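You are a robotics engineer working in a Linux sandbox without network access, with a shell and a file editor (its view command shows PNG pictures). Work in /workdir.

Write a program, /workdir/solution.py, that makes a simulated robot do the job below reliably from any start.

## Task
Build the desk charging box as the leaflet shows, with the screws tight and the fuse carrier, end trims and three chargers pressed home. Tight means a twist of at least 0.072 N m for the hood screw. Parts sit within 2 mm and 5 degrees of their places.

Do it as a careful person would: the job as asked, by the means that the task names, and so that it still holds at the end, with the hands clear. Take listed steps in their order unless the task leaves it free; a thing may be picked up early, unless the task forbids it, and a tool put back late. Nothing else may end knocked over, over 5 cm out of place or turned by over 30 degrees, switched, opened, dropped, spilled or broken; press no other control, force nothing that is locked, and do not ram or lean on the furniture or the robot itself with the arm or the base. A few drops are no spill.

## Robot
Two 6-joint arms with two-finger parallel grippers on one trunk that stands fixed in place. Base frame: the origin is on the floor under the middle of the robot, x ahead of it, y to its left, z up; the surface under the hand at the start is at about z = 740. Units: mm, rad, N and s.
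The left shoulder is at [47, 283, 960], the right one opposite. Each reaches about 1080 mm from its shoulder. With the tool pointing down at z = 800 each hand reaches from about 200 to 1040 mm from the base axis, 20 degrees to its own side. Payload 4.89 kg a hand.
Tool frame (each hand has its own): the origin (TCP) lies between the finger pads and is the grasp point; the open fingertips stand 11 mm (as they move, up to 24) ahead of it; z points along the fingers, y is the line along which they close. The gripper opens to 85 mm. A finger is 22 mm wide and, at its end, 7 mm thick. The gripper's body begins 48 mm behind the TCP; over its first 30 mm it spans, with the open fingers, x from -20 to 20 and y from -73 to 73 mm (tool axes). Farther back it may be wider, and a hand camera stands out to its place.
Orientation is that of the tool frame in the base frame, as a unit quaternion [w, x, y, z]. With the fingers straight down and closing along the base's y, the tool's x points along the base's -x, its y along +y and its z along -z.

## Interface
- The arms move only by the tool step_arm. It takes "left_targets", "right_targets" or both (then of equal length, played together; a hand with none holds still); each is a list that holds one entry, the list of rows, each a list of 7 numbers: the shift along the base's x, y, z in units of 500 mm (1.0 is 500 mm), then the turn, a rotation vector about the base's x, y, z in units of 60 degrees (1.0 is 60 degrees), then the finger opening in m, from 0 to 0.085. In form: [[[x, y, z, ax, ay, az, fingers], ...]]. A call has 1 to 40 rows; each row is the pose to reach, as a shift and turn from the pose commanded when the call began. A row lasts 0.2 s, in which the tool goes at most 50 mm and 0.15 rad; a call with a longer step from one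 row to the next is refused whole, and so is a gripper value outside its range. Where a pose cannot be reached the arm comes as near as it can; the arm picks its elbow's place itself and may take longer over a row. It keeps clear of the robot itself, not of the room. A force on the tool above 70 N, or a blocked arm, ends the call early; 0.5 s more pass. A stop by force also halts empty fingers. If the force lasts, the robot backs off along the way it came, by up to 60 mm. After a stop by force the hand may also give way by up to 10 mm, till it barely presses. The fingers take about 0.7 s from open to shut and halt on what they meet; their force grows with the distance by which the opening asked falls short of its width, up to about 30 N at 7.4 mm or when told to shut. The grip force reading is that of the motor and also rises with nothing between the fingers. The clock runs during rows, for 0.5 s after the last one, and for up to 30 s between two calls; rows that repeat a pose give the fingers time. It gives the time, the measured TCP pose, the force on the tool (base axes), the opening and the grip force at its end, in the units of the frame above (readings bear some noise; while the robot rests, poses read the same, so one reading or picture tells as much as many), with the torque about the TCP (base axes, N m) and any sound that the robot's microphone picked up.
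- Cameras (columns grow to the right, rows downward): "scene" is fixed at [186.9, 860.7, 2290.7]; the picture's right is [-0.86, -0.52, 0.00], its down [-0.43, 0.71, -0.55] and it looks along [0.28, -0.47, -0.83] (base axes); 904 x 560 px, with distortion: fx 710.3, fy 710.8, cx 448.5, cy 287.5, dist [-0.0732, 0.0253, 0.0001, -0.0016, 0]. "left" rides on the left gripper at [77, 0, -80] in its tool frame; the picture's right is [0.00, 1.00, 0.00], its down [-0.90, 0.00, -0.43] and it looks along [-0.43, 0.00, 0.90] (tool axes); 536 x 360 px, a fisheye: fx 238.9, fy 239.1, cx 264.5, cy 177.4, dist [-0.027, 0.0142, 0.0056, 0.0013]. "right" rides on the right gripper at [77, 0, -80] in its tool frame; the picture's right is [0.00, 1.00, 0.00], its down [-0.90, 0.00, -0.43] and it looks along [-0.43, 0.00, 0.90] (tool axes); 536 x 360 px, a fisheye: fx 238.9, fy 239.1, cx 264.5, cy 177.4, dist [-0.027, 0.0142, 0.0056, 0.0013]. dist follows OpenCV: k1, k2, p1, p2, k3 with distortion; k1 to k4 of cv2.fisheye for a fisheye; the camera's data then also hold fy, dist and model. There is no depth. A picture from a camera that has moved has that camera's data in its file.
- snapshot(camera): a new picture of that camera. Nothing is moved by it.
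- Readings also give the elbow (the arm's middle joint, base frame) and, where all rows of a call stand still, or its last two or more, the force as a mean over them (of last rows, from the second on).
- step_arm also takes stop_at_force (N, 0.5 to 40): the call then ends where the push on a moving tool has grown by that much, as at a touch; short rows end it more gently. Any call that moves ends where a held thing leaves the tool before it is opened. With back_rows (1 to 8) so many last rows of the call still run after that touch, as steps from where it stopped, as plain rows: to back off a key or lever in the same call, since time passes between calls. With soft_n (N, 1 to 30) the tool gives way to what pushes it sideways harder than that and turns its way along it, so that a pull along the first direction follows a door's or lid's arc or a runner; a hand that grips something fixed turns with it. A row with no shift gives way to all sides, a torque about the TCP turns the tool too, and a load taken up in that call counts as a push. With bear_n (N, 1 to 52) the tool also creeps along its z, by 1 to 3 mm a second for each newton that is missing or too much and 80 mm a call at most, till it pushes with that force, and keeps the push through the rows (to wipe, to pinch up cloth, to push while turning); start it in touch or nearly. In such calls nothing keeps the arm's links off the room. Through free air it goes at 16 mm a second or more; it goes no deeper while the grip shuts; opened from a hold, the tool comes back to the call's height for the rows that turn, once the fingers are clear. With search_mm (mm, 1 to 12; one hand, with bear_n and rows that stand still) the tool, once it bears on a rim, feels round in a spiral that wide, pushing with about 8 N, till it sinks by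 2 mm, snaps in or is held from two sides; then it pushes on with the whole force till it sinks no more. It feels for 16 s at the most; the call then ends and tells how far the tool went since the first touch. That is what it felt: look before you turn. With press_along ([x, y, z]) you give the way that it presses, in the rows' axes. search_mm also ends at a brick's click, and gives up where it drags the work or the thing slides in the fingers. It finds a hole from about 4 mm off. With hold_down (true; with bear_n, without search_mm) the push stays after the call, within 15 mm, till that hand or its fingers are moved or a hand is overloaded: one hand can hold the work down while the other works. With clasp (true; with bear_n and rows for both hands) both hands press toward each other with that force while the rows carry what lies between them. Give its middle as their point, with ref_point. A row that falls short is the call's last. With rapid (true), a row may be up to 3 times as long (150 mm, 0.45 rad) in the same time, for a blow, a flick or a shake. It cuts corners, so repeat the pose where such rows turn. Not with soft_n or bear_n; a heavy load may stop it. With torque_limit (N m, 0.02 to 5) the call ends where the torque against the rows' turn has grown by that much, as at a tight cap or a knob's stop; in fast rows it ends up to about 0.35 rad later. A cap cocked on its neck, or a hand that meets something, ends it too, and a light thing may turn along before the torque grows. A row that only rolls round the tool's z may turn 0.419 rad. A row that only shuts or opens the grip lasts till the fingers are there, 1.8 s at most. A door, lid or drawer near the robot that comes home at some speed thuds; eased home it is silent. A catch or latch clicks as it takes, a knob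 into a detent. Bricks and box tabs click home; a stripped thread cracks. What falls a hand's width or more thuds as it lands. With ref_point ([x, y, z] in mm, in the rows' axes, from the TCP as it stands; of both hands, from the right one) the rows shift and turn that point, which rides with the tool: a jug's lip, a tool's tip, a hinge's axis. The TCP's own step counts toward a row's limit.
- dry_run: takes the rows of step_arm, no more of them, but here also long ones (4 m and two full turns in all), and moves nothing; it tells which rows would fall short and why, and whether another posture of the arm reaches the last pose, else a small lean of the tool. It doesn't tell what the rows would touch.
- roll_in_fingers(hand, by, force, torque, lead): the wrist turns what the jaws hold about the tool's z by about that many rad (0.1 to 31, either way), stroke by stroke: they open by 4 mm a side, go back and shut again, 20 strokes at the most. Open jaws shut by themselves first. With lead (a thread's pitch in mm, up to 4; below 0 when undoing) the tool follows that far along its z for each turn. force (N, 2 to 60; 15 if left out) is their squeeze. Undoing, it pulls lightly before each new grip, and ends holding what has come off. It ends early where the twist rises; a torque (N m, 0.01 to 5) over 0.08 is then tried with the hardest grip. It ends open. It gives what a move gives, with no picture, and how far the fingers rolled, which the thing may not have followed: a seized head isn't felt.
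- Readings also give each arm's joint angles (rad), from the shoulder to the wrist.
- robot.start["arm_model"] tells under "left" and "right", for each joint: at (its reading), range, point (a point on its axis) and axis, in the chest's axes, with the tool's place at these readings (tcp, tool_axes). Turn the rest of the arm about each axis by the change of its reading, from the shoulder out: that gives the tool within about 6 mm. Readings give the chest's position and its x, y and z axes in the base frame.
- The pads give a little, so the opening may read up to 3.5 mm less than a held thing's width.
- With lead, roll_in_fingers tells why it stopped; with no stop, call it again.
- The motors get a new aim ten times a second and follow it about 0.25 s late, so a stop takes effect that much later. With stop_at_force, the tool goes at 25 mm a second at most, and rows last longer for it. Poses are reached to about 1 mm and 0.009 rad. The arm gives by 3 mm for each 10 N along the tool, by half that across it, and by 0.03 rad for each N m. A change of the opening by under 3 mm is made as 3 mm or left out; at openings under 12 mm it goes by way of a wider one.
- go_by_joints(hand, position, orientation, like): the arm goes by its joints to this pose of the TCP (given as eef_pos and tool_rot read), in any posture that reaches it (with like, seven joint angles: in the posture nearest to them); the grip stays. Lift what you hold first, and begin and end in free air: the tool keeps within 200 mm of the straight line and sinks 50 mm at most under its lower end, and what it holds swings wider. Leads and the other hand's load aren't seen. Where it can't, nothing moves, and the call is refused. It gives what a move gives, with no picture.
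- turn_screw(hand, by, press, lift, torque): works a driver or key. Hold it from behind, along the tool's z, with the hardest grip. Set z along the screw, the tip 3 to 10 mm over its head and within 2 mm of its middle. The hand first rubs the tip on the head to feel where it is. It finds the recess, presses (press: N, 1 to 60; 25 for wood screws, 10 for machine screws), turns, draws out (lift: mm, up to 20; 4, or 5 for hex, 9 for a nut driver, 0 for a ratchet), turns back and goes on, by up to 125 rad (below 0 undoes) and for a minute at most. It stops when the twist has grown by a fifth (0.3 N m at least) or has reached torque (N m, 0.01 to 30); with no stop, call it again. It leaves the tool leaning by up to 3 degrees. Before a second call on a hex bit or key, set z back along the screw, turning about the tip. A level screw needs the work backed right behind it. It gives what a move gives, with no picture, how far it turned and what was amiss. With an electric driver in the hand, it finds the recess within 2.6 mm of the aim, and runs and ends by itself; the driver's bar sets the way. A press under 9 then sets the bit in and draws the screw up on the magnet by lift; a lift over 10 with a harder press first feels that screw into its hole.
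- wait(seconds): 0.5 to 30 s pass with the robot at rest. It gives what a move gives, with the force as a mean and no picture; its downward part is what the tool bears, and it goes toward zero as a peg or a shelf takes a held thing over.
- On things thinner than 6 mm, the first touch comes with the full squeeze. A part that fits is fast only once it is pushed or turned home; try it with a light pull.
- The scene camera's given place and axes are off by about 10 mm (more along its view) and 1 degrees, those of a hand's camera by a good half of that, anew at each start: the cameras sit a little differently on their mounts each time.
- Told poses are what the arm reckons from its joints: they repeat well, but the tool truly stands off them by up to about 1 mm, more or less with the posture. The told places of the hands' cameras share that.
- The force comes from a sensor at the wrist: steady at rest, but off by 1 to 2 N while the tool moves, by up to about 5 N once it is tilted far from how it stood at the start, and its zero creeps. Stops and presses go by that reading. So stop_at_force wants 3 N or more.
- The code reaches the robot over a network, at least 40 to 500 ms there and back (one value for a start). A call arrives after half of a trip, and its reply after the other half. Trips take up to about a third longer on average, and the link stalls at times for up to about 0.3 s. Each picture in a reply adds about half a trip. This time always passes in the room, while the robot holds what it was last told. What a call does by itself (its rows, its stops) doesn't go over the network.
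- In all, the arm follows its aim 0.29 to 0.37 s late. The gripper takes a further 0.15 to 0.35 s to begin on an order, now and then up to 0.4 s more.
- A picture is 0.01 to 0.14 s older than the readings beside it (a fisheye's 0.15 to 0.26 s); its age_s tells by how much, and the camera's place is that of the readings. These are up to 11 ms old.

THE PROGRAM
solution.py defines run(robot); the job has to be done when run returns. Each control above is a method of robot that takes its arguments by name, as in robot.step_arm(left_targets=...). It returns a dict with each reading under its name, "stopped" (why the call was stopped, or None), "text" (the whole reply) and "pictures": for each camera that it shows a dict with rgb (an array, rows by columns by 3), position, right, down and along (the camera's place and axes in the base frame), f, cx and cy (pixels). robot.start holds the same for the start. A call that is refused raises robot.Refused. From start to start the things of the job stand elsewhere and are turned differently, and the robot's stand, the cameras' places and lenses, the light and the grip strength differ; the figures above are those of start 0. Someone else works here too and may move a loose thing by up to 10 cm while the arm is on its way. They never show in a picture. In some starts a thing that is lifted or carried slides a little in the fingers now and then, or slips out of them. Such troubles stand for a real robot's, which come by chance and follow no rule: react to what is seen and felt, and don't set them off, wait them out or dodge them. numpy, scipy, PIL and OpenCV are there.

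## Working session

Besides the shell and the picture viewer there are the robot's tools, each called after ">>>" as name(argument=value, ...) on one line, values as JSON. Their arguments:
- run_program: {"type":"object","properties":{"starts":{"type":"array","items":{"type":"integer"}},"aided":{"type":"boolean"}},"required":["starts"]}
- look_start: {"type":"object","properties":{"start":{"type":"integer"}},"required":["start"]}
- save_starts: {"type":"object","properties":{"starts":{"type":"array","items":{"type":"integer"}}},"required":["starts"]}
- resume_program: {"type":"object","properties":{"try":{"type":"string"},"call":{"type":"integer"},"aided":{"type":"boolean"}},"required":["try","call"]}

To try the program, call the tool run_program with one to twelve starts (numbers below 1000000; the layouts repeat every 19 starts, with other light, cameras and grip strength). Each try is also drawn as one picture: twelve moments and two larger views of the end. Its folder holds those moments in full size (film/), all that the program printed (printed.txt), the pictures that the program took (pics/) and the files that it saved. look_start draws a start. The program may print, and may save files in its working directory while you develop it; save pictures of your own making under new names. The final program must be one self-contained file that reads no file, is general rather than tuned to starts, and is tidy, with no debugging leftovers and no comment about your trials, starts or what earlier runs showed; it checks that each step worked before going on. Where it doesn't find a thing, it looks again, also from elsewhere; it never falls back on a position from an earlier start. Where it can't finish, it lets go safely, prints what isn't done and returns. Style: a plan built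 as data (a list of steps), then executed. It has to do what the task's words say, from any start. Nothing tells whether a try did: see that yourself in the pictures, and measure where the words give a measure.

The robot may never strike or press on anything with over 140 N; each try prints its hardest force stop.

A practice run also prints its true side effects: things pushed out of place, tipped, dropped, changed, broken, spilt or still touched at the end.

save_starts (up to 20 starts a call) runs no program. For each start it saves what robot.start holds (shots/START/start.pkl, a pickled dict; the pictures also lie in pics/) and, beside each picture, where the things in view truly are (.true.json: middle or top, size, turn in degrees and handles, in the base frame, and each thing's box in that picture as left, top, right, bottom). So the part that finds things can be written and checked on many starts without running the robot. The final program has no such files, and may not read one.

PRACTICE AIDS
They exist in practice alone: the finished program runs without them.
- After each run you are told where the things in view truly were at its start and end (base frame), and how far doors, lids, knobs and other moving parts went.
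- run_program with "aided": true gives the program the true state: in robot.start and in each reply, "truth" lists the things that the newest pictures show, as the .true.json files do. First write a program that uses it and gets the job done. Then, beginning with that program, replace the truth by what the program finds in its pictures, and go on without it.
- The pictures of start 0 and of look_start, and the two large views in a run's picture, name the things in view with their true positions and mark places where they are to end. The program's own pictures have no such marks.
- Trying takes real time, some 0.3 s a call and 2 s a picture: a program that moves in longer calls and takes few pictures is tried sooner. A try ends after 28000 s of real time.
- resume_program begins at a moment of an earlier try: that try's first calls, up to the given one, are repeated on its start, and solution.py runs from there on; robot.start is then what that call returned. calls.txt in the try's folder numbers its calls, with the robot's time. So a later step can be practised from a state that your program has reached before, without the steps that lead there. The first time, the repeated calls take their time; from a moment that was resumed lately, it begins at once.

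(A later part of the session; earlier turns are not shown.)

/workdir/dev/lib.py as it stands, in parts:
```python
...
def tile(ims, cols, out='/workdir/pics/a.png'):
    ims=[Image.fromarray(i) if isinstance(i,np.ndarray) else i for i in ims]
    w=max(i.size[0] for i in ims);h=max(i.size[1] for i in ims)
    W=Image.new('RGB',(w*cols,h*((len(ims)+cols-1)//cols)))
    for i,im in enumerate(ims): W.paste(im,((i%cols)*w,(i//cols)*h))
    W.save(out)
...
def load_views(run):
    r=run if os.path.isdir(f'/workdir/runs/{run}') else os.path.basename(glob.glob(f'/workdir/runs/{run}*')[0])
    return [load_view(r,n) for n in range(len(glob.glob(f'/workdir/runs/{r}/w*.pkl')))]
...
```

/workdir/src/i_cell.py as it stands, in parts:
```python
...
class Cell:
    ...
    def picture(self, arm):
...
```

>>> run_program(starts=[19,20,21,22,23,24,25,26,27,28,29,30], aided=true)

```text
start 19: the program ran to its end; ended at 51 s after 28 calls; force stops 0; side effects: none; picture: runs/028_start19/film.png
truly, at the start (base frame, mm): charging box foot middle [672.0, 4.0, 762.0], turned -94.0 degrees; green busbar middle [797.0, -15.0, 767.0], turned -90.0 degrees; brown busbar middle [833.0, -15.0, 771.0], turned -90.0 degrees; blue busbar middle [869.0, -15.0, 771.0], turned -90.0 degrees; fuse block middle [685.0, 438.0, 761.0], turned -110.0 degrees; switch module middle [744.0, 365.0, 774.0], turned -91.0 degrees; socket module middle [676.0, 358.0, 772.0], turned -128.0 degrees; socket module middle [924.0, 361.0, 772.0], turned -175.0 degrees; socket module middle [918.0, 203.0, 768.0], turned -79.0 degrees; usb module middle [769.0, 297.0, 772.0], turned 105.0 degrees; window hood middle [933.0, -15.0, 775.0], turned -90.0 degrees; fuse carrier middle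 [797.0, 226.0, 756.0], turned -87.0 degrees; hood screw middle [690.0, -282.0, 760.0], turned -90.0 degrees; hood screw middle [651.0, -459.0, 743.0], turned 125.0 degrees; end trim middle [746.0, -302.0, 758.0], turned 0.0 degrees; end trim middle [746.0, -397.0, 758.0], turned 0.0 degrees
truly, at the end (base frame, mm): charging box foot middle [672.0, 4.0, 762.0], turned -94.0 degrees; green busbar middle [797.0, -15.0, 767.0], turned -90.0 degrees; brown busbar middle [833.0, -15.0, 771.0], turned -90.0 degrees; blue busbar middle [869.0, -15.0, 771.0], turned -90.0 degrees; fuse block middle [685.0, 438.0, 761.0], turned -110.0 degrees; switch module middle [744.0, 365.0, 774.0], turned -91.0 degrees; socket module middle [676.0, 358.0, 772.0], turned -128.0 degrees; socket module middle [924.0, 361.0, 772.0], turned -175.0 degrees; socket module middle [918.0, 203.0, 768.0], turned -79.0 degrees; usb module middle [769.0, 297.0, 772.0], turned 105.0 degrees; window hood middle [933.0, -15.0, 775.0], turned -90.0 degrees; fuse carrier middle [797.0, 226.0, 756.0], turned -87.0 degrees; hood screw middle [690.0, -282.0, 760.0], turned -90.0 degrees; hood screw middle [689.0, -316.0, 760.0], turned -90.0 degrees; hood screw middle [689.0, -350.0, 760.0], turned -90.0 degrees; hood screw middle [651.0, -459.0, 743.0], turned 125.0 degrees

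start 20: the program ran to its end; ended at 42 s after 28 calls; force stops 0; side effects: none; picture: runs/028_start20/film.png
truly, at the start (base frame, mm): charging box foot middle [600.0, -14.0, 762.0], turned -92.0 degrees; green busbar middle [697.0, -15.0, 767.0], turned -90.0 degrees; brown busbar middle [733.0, -15.0, 771.0], turned -90.0 degrees; blue busbar middle [769.0, -15.0, 771.0], turned -90.0 degrees; fuse block middle [729.0, 235.0, 765.0], turned -178.0 degrees; switch module middle [707.0, 418.0, 774.0], turned 36.0 degrees; socket module middle [801.0, 438.0, 766.0], turned 144.0 degrees; socket module middle [811.0, 349.0, 772.0], turned 52.0 degrees; socket module middle [564.0, 315.0, 766.0], turned -86.0 degrees; usb module middle [644.0, 294.0, 772.0], turned -95.0 degrees; window hood middle [833.0, -15.0, 775.0], turned -90.0 degrees; fuse carrier middle [562.0, 217.0, 754.0], turned -102.0 degrees; hood screw middle [680.0, -294.0, 755.0], turned 54.0 degrees; hood screw middle [590.0, -314.0, 760.0], turned -90.0 degrees; hood screw middle [676.0, -339.0, 755.0], turned -144.0 degrees; hood screw middle [582.0, -486.0, 743.0], turned -38.0 degrees
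truly, at the end (base frame, mm): charging box foot middle [600.0, -14.0, 762.0], turned -92.0 degrees; green busbar middle [697.0, -15.0, 767.0], turned -90.0 degrees; brown busbar middle [733.0, -15.0, 771.0], turned -90.0 degrees; blue busbar middle [769.0, -15.0, 771.0], turned -90.0 degrees; fuse block middle [729.0, 235.0, 765.0], turned -178.0 degrees; switch module middle [707.0, 418.0, 774.0], turned 36.0 degrees; socket module middle [801.0, 438.0, 766.0], turned 144.0 degrees; socket module middle [811.0, 349.0, 772.0], turned 52.0 degrees; socket module middle [564.0, 315.0, 766.0], turned -86.0 degrees; usb module middle [644.0, 294.0, 772.0], turned -95.0 degrees; window hood middle [833.0, -15.0, 775.0], turned -90.0 degrees; fuse carrier middle [562.0, 217.0, 754.0], turned -102.0 degrees; hood screw middle [680.0, -294.0, 755.0], turned 54.0 degrees; hood screw middle [590.0, -314.0, 760.0], turned -90.0 degrees; hood screw middle [676.0, -339.0, 755.0], turned -144.0 degrees; hood screw middle [582.0, -486.0, 743.0], turned -38.0 degrees

start 21: the program ran to its end; ended at 41 s after 28 calls; force stops 0; side effects: none; picture: runs/028_start21/film.png
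truly, at the start (base frame, mm): charging box foot middle [562.0, 67.0, 762.0], turned 109.0 degrees; green busbar middle [747.0, 35.0, 767.0], turned -90.0 degrees; brown busbar middle [783.0, 35.0, 771.0], turned -90.0 degrees; blue busbar middle [819.0, 35.0, 771.0], turned -90.0 degrees; fuse block middle [823.0, 474.0, 765.0], turned -43.0 degrees; switch module middle [664.0, 402.0, 774.0], turned -67.0 degrees; socket module middle [676.0, 503.0, 766.0], turned 136.0 degrees; socket module middle [810.0, 366.0, 772.0], turned 85.0 degrees; socket module middle [831.0, 255.0, 766.0], turned -98.0 degrees; usb module middle [745.0, 330.0, 772.0], turned -90.0 degrees; window hood middle [883.0, 35.0, 775.0], turned -90.0 degrees; fuse carrier middle [689.0, 302.0, 758.0], turned 82.0 degrees; hood screw middle [640.0, -230.0, 760.0], turned -90.0 degrees; hood screw middle [640.0, -264.0, 760.0], turned -90.0 degrees; hood screw middle [733.0, -301.0, 756.0], turned 60.0 degrees; hood screw middle [629.0, -385.0, 756.0], turned 113.0 degrees
truly, at the end (base frame, mm): charging box foot middle [562.0, 67.0, 762.0], turned 109.0 degrees; green busbar middle [747.0, 35.0, 767.0], turned -90.0 degrees; brown busbar middle [783.0, 35.0, 771.0], turned -90.0 degrees; blue busbar middle [819.0, 35.0, 771.0], turned -90.0 degrees; fuse block middle [823.0, 474.0, 765.0], turned -43.0 degrees; switch module middle [664.0, 402.0, 774.0], turned -67.0 degrees; socket module middle [676.0, 503.0, 766.0], turned 136.0 degrees; socket module middle [810.0, 366.0, 772.0], turned 85.0 degrees; socket module middle [831.0, 255.0, 766.0], turned -98.0 degrees; usb module middle [745.0, 330.0, 772.0], turned -90.0 degrees; window hood middle [883.0, 35.0, 775.0], turned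 -90.0 degrees; fuse carrier middle [689.0, 302.0, 758.0], turned 82.0 degrees; hood screw middle [640.0, -230.0, 760.0], turned -90.0 degrees; hood screw middle [640.0, -264.0, 760.0], turned -90.0 degrees; hood screw middle [733.0, -301.0, 756.0], turned 60.0 degrees; hood screw middle [629.0, -385.0, 756.0], turned 113.0 degrees

start 22: the program ran to its end; ended at 50 s after 28 calls; force stops 0; side effects: none; picture: runs/028_start22/film.png
truly, at the start (base frame, mm): charging box foot middle [537.0, -34.0, 762.0], turned 105.0 degrees; green busbar middle [747.0, -65.0, 767.0], turned -90.0 degrees; brown busbar middle [783.0, -65.0, 771.0], turned -90.0 degrees; blue busbar middle [819.0, -65.0, 771.0], turned -90.0 degrees; fuse block middle [676.0, 294.0, 765.0], turned 43.0 degrees; switch module middle [651.0, 414.0, 763.0], turned -85.0 degrees; socket module middle [882.0, 388.0, 766.0], turned 131.0 degrees; socket module middle [856.0, 295.0, 772.0], turned 163.0 degrees; socket module middle [845.0, 215.0, 772.0], turned -90.0 degrees; usb module middle [710.0, 201.0, 772.0], turned 57.0 degrees; window hood middle [883.0, -65.0, 775.0], turned -90.0 degrees; fuse carrier middle [604.0, 204.0, 753.0], turned -180.0 degrees; end trim middle [697.0, -350.0, 758.0], turned 0.0 degrees; end trim middle [697.0, -445.0, 758.0], turned 0.0 degrees; cube charger middle [777.0, -342.0, 778.0], turned -90.0 degrees; cube charger middle [777.0, -410.0, 778.0], turned -90.0 degrees
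truly, at the end (base frame, mm): charging box foot middle [537.0, -34.0, 762.0], turned 105.0 degrees; green busbar middle [747.0, -65.0, 767.0], turned -90.0 degrees; brown busbar middle [783.0, -65.0, 771.0], turned -90.0 degrees; blue busbar middle [819.0, -65.0, 771.0], turned -90.0 degrees; fuse block middle [676.0, 294.0, 765.0], turned 43.0 degrees; switch module middle [651.0, 414.0, 763.0], turned -85.0 degrees; socket module middle [882.0, 388.0, 766.0], turned 131.0 degrees; socket module middle [856.0, 295.0, 772.0], turned 163.0 degrees; socket module middle [845.0, 215.0, 772.0], turned -90.0 degrees; usb module middle [710.0, 201.0, 772.0], turned 57.0 degrees; window hood middle [883.0, -65.0, 775.0], turned -90.0 degrees; fuse carrier middle [604.0, 204.0, 753.0], turned -180.0 degrees; hood screw middle [640.0, -330.0, 760.0], turned -90.0 degrees; hood screw middle [731.0, -325.0, 756.0], turned -44.0 degrees; hood screw middle [640.0, -398.0, 760.0], turned -90.0 degrees; hood screw middle [734.0, -535.0, 743.0], turned -87.0 degrees

start 23: the program ran to its end; ended at 48 s after 28 calls; force stops 0; side effects: none; picture: runs/028_start23/film.png
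truly, at the start (base frame, mm): charging box foot middle [597.0, -97.0, 762.0], turned -116.0 degrees; green busbar middle [787.0, -72.0, 767.0], turned -92.0 degrees; brown busbar middle [823.0, -73.0, 771.0], turned -92.0 degrees; blue busbar middle [859.0, -74.0, 771.0], turned -92.0 degrees; fuse block middle [665.0, 320.0, 765.0], turned -31.0 degrees; switch module middle [799.0, 304.0, 774.0], turned -54.0 degrees; socket module middle [920.0, 350.0, 772.0], turned 28.0 degrees; socket module middle [893.0, 282.0, 772.0], turned -90.0 degrees; socket module middle [892.0, 172.0, 766.0], turned -179.0 degrees; usb module middle [763.0, 214.0, 772.0], turned 140.0 degrees; window hood middle [923.0, -77.0, 775.0], turned -92.0 degrees; fuse carrier middle [655.0, 139.0, 746.0], turned 10.0 degrees; hood screw middle [690.0, -330.0, 760.0], turned -90.0 degrees; hood screw middle [653.0, -388.0, 743.0], turned 105.0 degrees; hood screw middle [690.0, -398.0, 760.0], turned -90.0 degrees; hood screw middle [689.0, -464.0, 755.0], turned -101.0 degrees
truly, at the end (base frame, mm): charging box foot middle [597.0, -97.0, 762.0], turned -116.0 degrees; green busbar middle [787.0, -72.0, 767.0], turned -92.0 degrees; brown busbar middle [823.0, -73.0, 771.0], turned -92.0 degrees; blue busbar middle [859.0, -74.0, 771.0], turned -92.0 degrees; fuse block middle [665.0, 320.0, 765.0], turned -31.0 degrees; switch module middle [799.0, 304.0, 774.0], turned -54.0 degrees; socket module middle [920.0, 350.0, 772.0], turned 28.0 degrees; socket module middle [893.0, 282.0, 772.0], turned -90.0 degrees; socket module middle [892.0, 172.0, 766.0], turned -179.0 degrees; usb module middle [763.0, 214.0, 772.0], turned 140.0 degrees; window hood middle [923.0, -77.0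, 775.0], turned -92.0 degrees; fuse carrier middle [655.0, 139.0, 746.0], turned 10.0 degrees; hood screw middle [690.0, -330.0, 760.0], turned -90.0 degrees; hood screw middle [653.0, -388.0, 743.0], turned 105.0 degrees; hood screw middle [690.0, -398.0, 760.0], turned -90.0 degrees; hood screw middle [689.0, -464.0, 755.0], turned -101.0 degrees

start 24: the program ran to its end; ended at 39 s after 28 calls; force stops 0; side effects: none; picture: runs/028_start24/film.png
truly, at the start (base frame, mm): charging box foot middle [526.0, 99.0, 762.0], turned 73.0 degrees; green busbar middle [697.0, 85.0, 767.0], turned -90.0 degrees; brown busbar middle [733.0, 85.0, 771.0], turned -90.0 degrees; blue busbar middle [769.0, 85.0, 771.0], turned -90.0 degrees; fuse block middle [584.0, 521.0, 765.0], turned -133.0 degrees; switch module middle [842.0, 322.0, 768.0], turned -119.0 degrees; socket module middle [795.0, 495.0, 772.0], turned -90.0 degrees; socket module middle [795.0, 430.0, 772.0], turned -90.0 degrees; socket module middle [620.0, 445.0, 772.0], turned -90.0 degrees; usb module middle [695.0, 380.0, 772.0], turned -90.0 degrees; window hood middle [833.0, 85.0, 775.0], turned -90.0 degrees; fuse carrier middle [673.0, 336.0, 758.0], turned -91.0 degrees; hood screw middle [590.0, -180.0, 760.0], turned -90.0 degrees; hood screw middle [590.0, -214.0, 760.0], turned -90.0 degrees; hood screw middle [590.0, -248.0, 760.0], turned -90.0 degrees; hood screw middle [558.0, -381.0, 743.0], turned -89.0 degrees
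truly, at the end (base frame, mm): charging box foot middle [526.0, 99.0, 762.0], turned 73.0 degrees; green busbar middle [697.0, 85.0, 767.0], turned -90.0 degrees; brown busbar middle [733.0, 85.0, 771.0], turned -90.0 degrees; blue busbar middle [769.0, 85.0, 771.0], turned -90.0 degrees; fuse block middle [584.0, 521.0, 765.0], turned -133.0 degrees; switch module middle [842.0, 322.0, 768.0], turned -119.0 degrees; socket module middle [795.0, 495.0, 772.0], turned -90.0 degrees; socket module middle [795.0, 430.0, 772.0], turned -90.0 degrees; socket module middle [620.0, 445.0, 772.0], turned -90.0 degrees; usb module middle [695.0, 380.0, 772.0], turned -90.0 degrees; window hood middle [833.0, 85.0, 775.0], turned -90.0 degrees; fuse carrier middle [673.0, 336.0, 758.0], turned -91.0 degrees; hood screw middle [590.0, -180.0, 760.0], turned -90.0 degrees; hood screw middle [590.0, -214.0, 760.0], turned -90.0 degrees; hood screw middle [590.0, -248.0, 760.0], turned -90.0 degrees; hood screw middle [558.0, -381.0, 743.0], turned -89.0 degrees

start 25: the program ran to its end; ended at 42 s after 28 calls; force stops 0; side effects: none; picture: runs/028_start25/film.png
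truly, at the start (base frame, mm): charging box foot middle [557.0, -35.0, 762.0], turned -85.0 degrees; green busbar middle [697.0, -15.0, 767.0], turned -90.0 degrees; brown busbar middle [733.0, -15.0, 771.0], turned -90.0 degrees; blue busbar middle [769.0, -15.0, 771.0], turned -90.0 degrees; fuse block middle [584.0, 356.0, 765.0], turned -36.0 degrees; switch module middle [706.0, 433.0, 768.0], turned -154.0 degrees; socket module middle [811.0, 419.0, 772.0], turned 44.0 degrees; socket module middle [795.0, 330.0, 772.0], turned -90.0 degrees; socket module middle [795.0, 265.0, 772.0], turned -90.0 degrees; usb module middle [702.0, 293.0, 772.0], turned 99.0 degrees; window hood middle [833.0, -15.0, 775.0], turned -90.0 degrees; fuse carrier middle [695.0, 206.0, 746.0], turned 103.0 degrees; hood screw middle [557.0, -274.0, 743.0], turned -94.0 degrees; hood screw middle [590.0, -348.0, 760.0], turned -90.0 degrees; hood screw middle [594.0, -459.0, 755.0], turned 114.0 degrees; end trim middle [647.0, -300.0, 758.0], turned 0.0 degrees
truly, at the end (base frame, mm): charging box foot middle [557.0, -35.0, 762.0], turned -85.0 degrees; green busbar middle [697.0, -15.0, 767.0], turned -90.0 degrees; brown busbar middle [733.0, -15.0, 771.0], turned -90.0 degrees; blue busbar middle [769.0, -15.0, 771.0], turned -90.0 degrees; fuse block middle [584.0, 356.0, 765.0], turned -36.0 degrees; switch module middle [706.0, 433.0, 768.0], turned -154.0 degrees; socket module middle [811.0, 419.0, 772.0], turned 44.0 degrees; socket module middle [795.0, 330.0, 772.0], turned -90.0 degrees; socket module middle [795.0, 265.0, 772.0], turned -90.0 degrees; usb module middle [702.0, 293.0, 772.0], turned 99.0 degrees; window hood middle [833.0, -15.0, 775.0],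 turned -90.0 degrees; fuse carrier middle [695.0, 206.0, 746.0], turned 103.0 degrees; hood screw middle [557.0, -274.0, 743.0], turned -94.0 degrees; hood screw middle [679.0, -295.0, 755.0], turned -146.0 degrees; hood screw middle [590.0, -348.0, 760.0], turned -90.0 degrees; hood screw middle [594.0, -459.0, 755.0], turned 114.0 degrees

start 26: the program ran to its end; ended at 42 s after 28 calls; force stops 0; side effects: none; picture: runs/028_start26/film.png
truly, at the start (base frame, mm): charging box foot middle [551.0, -59.0, 762.0], turned 84.0 degrees; green busbar middle [747.0, -65.0, 767.0], turned -90.0 degrees; brown busbar middle [783.0, -65.0, 771.0], turned -90.0 degrees; blue busbar middle [819.0, -65.0, 771.0], turned -90.0 degrees; fuse block middle [670.0, 269.0, 765.0], turned 32.0 degrees; switch module middle [727.0, 359.0, 774.0], turned 163.0 degrees; socket module middle [864.0, 369.0, 772.0], turned -78.0 degrees; socket module middle [848.0, 285.0, 772.0], turned -87.0 degrees; socket module middle [852.0, 220.0, 772.0], turned -87.0 degrees; usb module middle [664.0, 121.0, 761.0], turned 118.0 degrees; window hood middle [883.0, -65.0, 775.0], turned -90.0 degrees; fuse carrier middle [697.0, 210.0, 758.0], turned 41.0 degrees; hood screw middle [640.0, -330.0, 760.0], turned -90.0 degrees; hood screw middle [640.0, -364.0, 760.0], turned -90.0 degrees; hood screw middle [640.0, -398.0, 760.0], turned -90.0 degrees; hood screw middle [737.0, -511.0, 756.0], turned 16.0 degrees
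truly, at the end (base frame, mm): charging box foot middle [551.0, -59.0, 762.0], turned 84.0 degrees; green busbar middle [747.0, -65.0, 767.0], turned -90.0 degrees; brown busbar middle [783.0, -65.0, 771.0], turned -90.0 degrees; blue busbar middle [819.0, -65.0, 771.0], turned -90.0 degrees; fuse block middle [670.0, 269.0, 765.0], turned 32.0 degrees; switch module middle [727.0, 359.0, 774.0], turned 163.0 degrees; socket module middle [864.0, 369.0, 772.0], turned -78.0 degrees; socket module middle [848.0, 285.0, 772.0], turned -87.0 degrees; socket module middle [852.0, 220.0, 772.0], turned -87.0 degrees; usb module middle [664.0, 121.0, 761.0], turned 118.0 degrees; window hood middle [883.0, -65.0, 775.0], turned -90.0 degrees; fuse carrier middle [697.0, 210.0, 758.0], turned 41.0 degrees; hood screw middle [640.0, -330.0, 760.0], turned -90.0 degrees; hood screw middle [640.0, -364.0, 760.0], turned -90.0 degrees; hood screw middle [640.0, -398.0, 760.0], turned -90.0 degrees; hood screw middle [737.0, -511.0, 756.0], turned 16.0 degrees

start 27: the program ran to its end; ended at 41 s after 28 calls; force stops 0; side effects: none; picture: runs/028_start27/film.png
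truly, at the start (base frame, mm): charging box foot middle [520.0, 78.0, 762.0], turned -62.0 degrees; green busbar middle [697.0, 85.0, 767.0], turned -90.0 degrees; brown busbar middle [733.0, 85.0, 771.0], turned -90.0 degrees; blue busbar middle [769.0, 85.0, 771.0], turned -90.0 degrees; fuse block middle [626.0, 488.0, 765.0], turned -15.0 degrees; switch module middle [728.0, 494.0, 774.0], turned 130.0 degrees; socket module middle [795.0, 495.0, 772.0], turned -90.0 degrees; socket module middle [845.0, 431.0, 766.0], turned -70.0 degrees; socket module middle [760.0, 299.0, 767.0], turned -90.0 degrees; usb module middle [576.0, 396.0, 772.0], turned -26.0 degrees; window hood middle [833.0, 85.0, 775.0], turned -90.0 degrees; fuse carrier middle [611.0, 307.0, 746.0], turned -120.0 degrees; hood screw middle [557.0, -201.0, 748.0], turned -126.0 degrees; hood screw middle [590.0, -248.0, 760.0], turned -90.0 degrees; hood screw middle [595.0, -341.0, 756.0], turned 160.0 degrees; end trim middle [647.0, -200.0, 758.0], turned 0.0 degrees
truly, at the end (base frame, mm): charging box foot middle [520.0, 78.0, 762.0], turned -62.0 degrees; green busbar middle [697.0, 85.0, 767.0], turned -90.0 degrees; brown busbar middle [733.0, 85.0, 771.0], turned -90.0 degrees; blue busbar middle [769.0, 85.0, 771.0], turned -90.0 degrees; fuse block middle [626.0, 488.0, 765.0], turned -15.0 degrees; switch module middle [728.0, 494.0, 774.0], turned 130.0 degrees; socket module middle [795.0, 495.0, 772.0], turned -90.0 degrees; socket module middle [845.0, 431.0, 766.0], turned -70.0 degrees; socket module middle [760.0, 299.0, 767.0], turned -90.0 degrees; usb module middle [576.0, 396.0, 772.0], turned -26.0 degrees; window hood middle [833.0, 85.0, 775.0], turned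 -90.0 degrees; fuse carrier middle [611.0, 307.0, 746.0], turned -120.0 degrees; hood screw middle [557.0, -201.0, 748.0], turned -126.0 degrees; hood screw middle [590.0, -248.0, 760.0], turned -90.0 degrees; hood screw middle [595.0, -341.0, 756.0], turned 160.0 degrees; end trim middle [647.0, -200.0, 758.0], turned 0.0 degrees

start 28: the program ran to its end; ended at 43 s after 28 calls; force stops 0; side effects: none; picture: runs/028_start28/film.png
truly, at the start (base frame, mm): charging box foot middle [623.0, -61.0, 762.0], turned -90.0 degrees; green busbar middle [747.0, -65.0, 767.0], turned -90.0 degrees; brown busbar middle [783.0, -65.0, 771.0], turned -90.0 degrees; blue busbar middle [819.0, -65.0, 771.0], turned -90.0 degrees; fuse block middle [813.0, 292.0, 765.0], turned -18.0 degrees; switch module middle [712.0, 314.0, 774.0], turned 3.0 degrees; socket module middle [775.0, 389.0, 766.0], turned 150.0 degrees; socket module middle [766.0, 210.0, 772.0], turned -57.0 degrees; socket module middle [845.0, 180.0, 772.0], turned -73.0 degrees; usb module middle [606.0, 198.0, 766.0], turned 46.0 degrees; window hood middle [873.0, -83.0, 775.0], turned 90.0 degrees; fuse carrier middle [669.0, 160.0, 746.0], turned 60.0 degrees; hood screw middle [640.0, -330.0, 760.0], turned -90.0 degrees; hood screw middle [603.0, -323.0, 743.0], turned 178.0 degrees; hood screw middle [640.0, -398.0, 760.0], turned -90.0 degrees; hood screw middle [597.0, -520.0, 743.0], turned -160.0 degrees
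truly, at the end (base frame, mm): charging box foot middle [623.0, -61.0, 762.0], turned -90.0 degrees; green busbar middle [747.0, -65.0, 767.0], turned -90.0 degrees; brown busbar middle [783.0, -65.0, 771.0], turned -90.0 degrees; blue busbar middle [819.0, -65.0, 771.0], turned -90.0 degrees; fuse block middle [813.0, 292.0, 765.0], turned -18.0 degrees; switch module middle [712.0, 314.0, 774.0], turned 3.0 degrees; socket module middle [775.0, 389.0, 766.0], turned 150.0 degrees; socket module middle [766.0, 210.0, 772.0], turned -57.0 degrees; socket module middle [845.0, 180.0, 772.0], turned -73.0 degrees; usb module middle [606.0, 198.0, 766.0], turned 46.0 degrees; window hood middle [873.0, -83.0, 775.0], turned 90.0 degrees; fuse carrier middle [669.0, 160.0, 746.0], turned 60.0 degrees; hood screw middle [640.0, -330.0, 760.0], turned -90.0 degrees; hood screw middle [603.0, -323.0, 743.0], turned 178.0 degrees; hood screw middle [640.0, -398.0, 760.0], turned -90.0 degrees; hood screw middle [597.0, -520.0, 743.0], turned -160.0 degrees

start 29: the program ran to its end; ended at 46 s after 28 calls; force stops 0; side effects: none; picture: runs/028_start29/film.png
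truly, at the start (base frame, mm): charging box foot middle [668.0, 98.0, 762.0], turned 125.0 degrees; green busbar middle [847.0, 85.0, 767.0], turned -90.0 degrees; brown busbar middle [883.0, 85.0, 771.0], turned -90.0 degrees; blue busbar middle [919.0, 85.0, 771.0], turned -90.0 degrees; fuse block middle [877.0, 358.0, 765.0], turned 79.0 degrees; switch module middle [835.0, 504.0, 774.0], turned -13.0 degrees; socket module middle [949.0, 529.0, 772.0], turned 121.0 degrees; socket module middle [937.0, 448.0, 772.0], turned -85.0 degrees; socket module middle [949.0, 355.0, 772.0], turned 122.0 degrees; usb module middle [744.0, 393.0, 772.0], turned 44.0 degrees; window hood middle [983.0, 85.0, 775.0], turned -90.0 degrees; fuse carrier middle [730.0, 340.0, 758.0], turned -79.0 degrees; hood screw middle [828.0, -209.0, 756.0], turned -155.0 degrees; hood screw middle [767.0, -233.0, 756.0], turned -169.0 degrees; hood screw middle [740.0, -248.0, 760.0], turned -90.0 degrees; end trim middle [797.0, -200.0, 758.0], turned 0.0 degrees
truly, at the end (base frame, mm): charging box foot middle [668.0, 98.0, 762.0], turned 125.0 degrees; green busbar middle [847.0, 85.0, 767.0], turned -90.0 degrees; brown busbar middle [883.0, 85.0, 771.0], turned -90.0 degrees; blue busbar middle [919.0, 85.0, 771.0], turned -90.0 degrees; fuse block middle [877.0, 358.0, 765.0], turned 79.0 degrees; switch module middle [835.0, 504.0, 774.0], turned -13.0 degrees; socket module middle [949.0, 529.0, 772.0], turned 121.0 degrees; socket module middle [937.0, 448.0, 772.0], turned -85.0 degrees; socket module middle [949.0, 355.0, 772.0], turned 122.0 degrees; usb module middle [744.0, 393.0, 772.0], turned 44.0 degrees; window hood middle [983.0, 85.0, 775.0], turned -90.0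 degrees; fuse carrier middle [730.0, 340.0, 758.0], turned -79.0 degrees; hood screw middle [828.0, -209.0, 756.0], turned -155.0 degrees; hood screw middle [767.0, -233.0, 756.0], turned -169.0 degrees; hood screw middle [740.0, -248.0, 760.0], turned -90.0 degrees; hood screw middle [775.0, -373.0, 747.0], turned -99.0 degrees

start 30: the program ran to its end; ended at 48 s after 28 calls; force stops 0; side effects: none; picture: runs/028_start30/film.png
truly, at the start (base frame, mm): charging box foot middle [541.0, -56.0, 762.0], turned 118.0 degrees; green busbar middle [697.0, -65.0, 767.0], turned -90.0 degrees; brown busbar middle [733.0, -65.0, 771.0], turned -90.0 degrees; blue busbar middle [769.0, -65.0, 771.0], turned -90.0 degrees; fuse block middle [670.0, 296.0, 765.0], turned -23.0 degrees; switch module middle [706.0, 407.0, 768.0], turned -101.0 degrees; socket module middle [819.0, 395.0, 766.0], turned -41.0 degrees; socket module middle [878.0, 292.0, 762.0], turned 178.0 degrees; socket module middle [567.0, 318.0, 772.0], turned -43.0 degrees; usb module middle [677.0, 224.0, 772.0], turned 35.0 degrees; window hood middle [824.0, 42.0, 775.0], turned -88.0 degrees; fuse carrier middle [615.0, 205.0, 758.0], turned -74.0 degrees; hood screw middle [589.0, -496.0, 755.0], turned -99.0 degrees; end trim middle [632.0, -353.0, 758.0], turned 10.0 degrees; end trim middle [649.0, -447.0, 758.0], turned 10.0 degrees; cube charger middle [710.0, -332.0, 778.0], turned -80.0 degrees
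truly, at the end (base frame, mm): charging box foot middle [541.0, -56.0, 762.0], turned 118.0 degrees; green busbar middle [697.0, -65.0, 767.0], turned -90.0 degrees; brown busbar middle [733.0, -65.0, 771.0], turned -90.0 degrees; blue busbar middle [769.0, -65.0, 771.0], turned -90.0 degrees; fuse block middle [670.0, 296.0, 765.0], turned -23.0 degrees; switch module middle [706.0, 407.0, 768.0], turned -101.0 degrees; socket module middle [819.0, 395.0, 766.0], turned -41.0 degrees; socket module middle [878.0, 292.0, 762.0], turned 178.0 degrees; socket module middle [567.0, 318.0, 772.0], turned -43.0 degrees; usb module middle [677.0, 224.0, 772.0], turned 35.0 degrees; window hood middle [824.0, 42.0, 775.0], turned -88.0 degrees; fuse carrier middle [615.0, 205.0, 758.0], turned -74.0 degrees; hood screw middle [573.0, -343.0, 760.0], turned -80.0 degrees; hood screw middle [579.0, -377.0, 760.0], turned -80.0 degrees; hood screw middle [585.0, -410.0, 760.0], turned -80.0 degrees; hood screw middle [589.0, -496.0, 755.0], turned -99.0 degrees
```

```bash
cd /workdir; grep -c . /tmp/mon.txt; sed -n '31,40p' /tmp/mon.txt; tail -3 runs/028_start30/log.txt | cut -c1-150; cat > dev/t4.py <<'E'
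from lib import *
ims=[]
for s in (30,22):
    V=load_views(f'028_start{s}')
    ims+=[V[i].picture['rgb'] for i in (0,1,2,5,9,11)]
tile(ims,3)
E
cd dev; python3 t4.py
```

```text
175
USER       PID %CPU %MEM    VSZ   RSS TTY      STAT START   TIME COMMAND
root         1  0.3  0.3  66004 13692 ?        S<Ll 05:18   0:39 /process_api --firecracker-init --addr 0.0.0.0:2024 --max-ws-buffer-size 32768 --block-local-co
root      1652  0.2  0.0      0     0 ?        I    05:46   0:25 [kdamond.0]
 08:46:25 up  3:28,  0 users,  load average: 0.00, 0.02, 0.01
USER       PID %CPU %MEM    VSZ   RSS TTY      STAT START   TIME COMMAND
root         1  0.3  0.3  66000 13688 ?        S<Ll 05:18   0:39 /process_api --firecracker-init --addr 0.0.0.0:2024 --max-ws-buffer-size 32768 --block-local-co
root      1652  0.2  0.0      0     0 ?        I    05:46   0:25 [kdamond.0]
 08:46:30 up  3:28,  0 users,  load average: 0.00, 0.02, 0.01
[26 31s]     picture 10 right
[27 33s]     step_arm 5  r [701.4, -476.2, 873.9] F[-1.2, 0.7, 0.1] M[-0.07, -0.14, -0.05] w85.1 g0.1 t 47.7  
[28 33s]     picture 11 right
```

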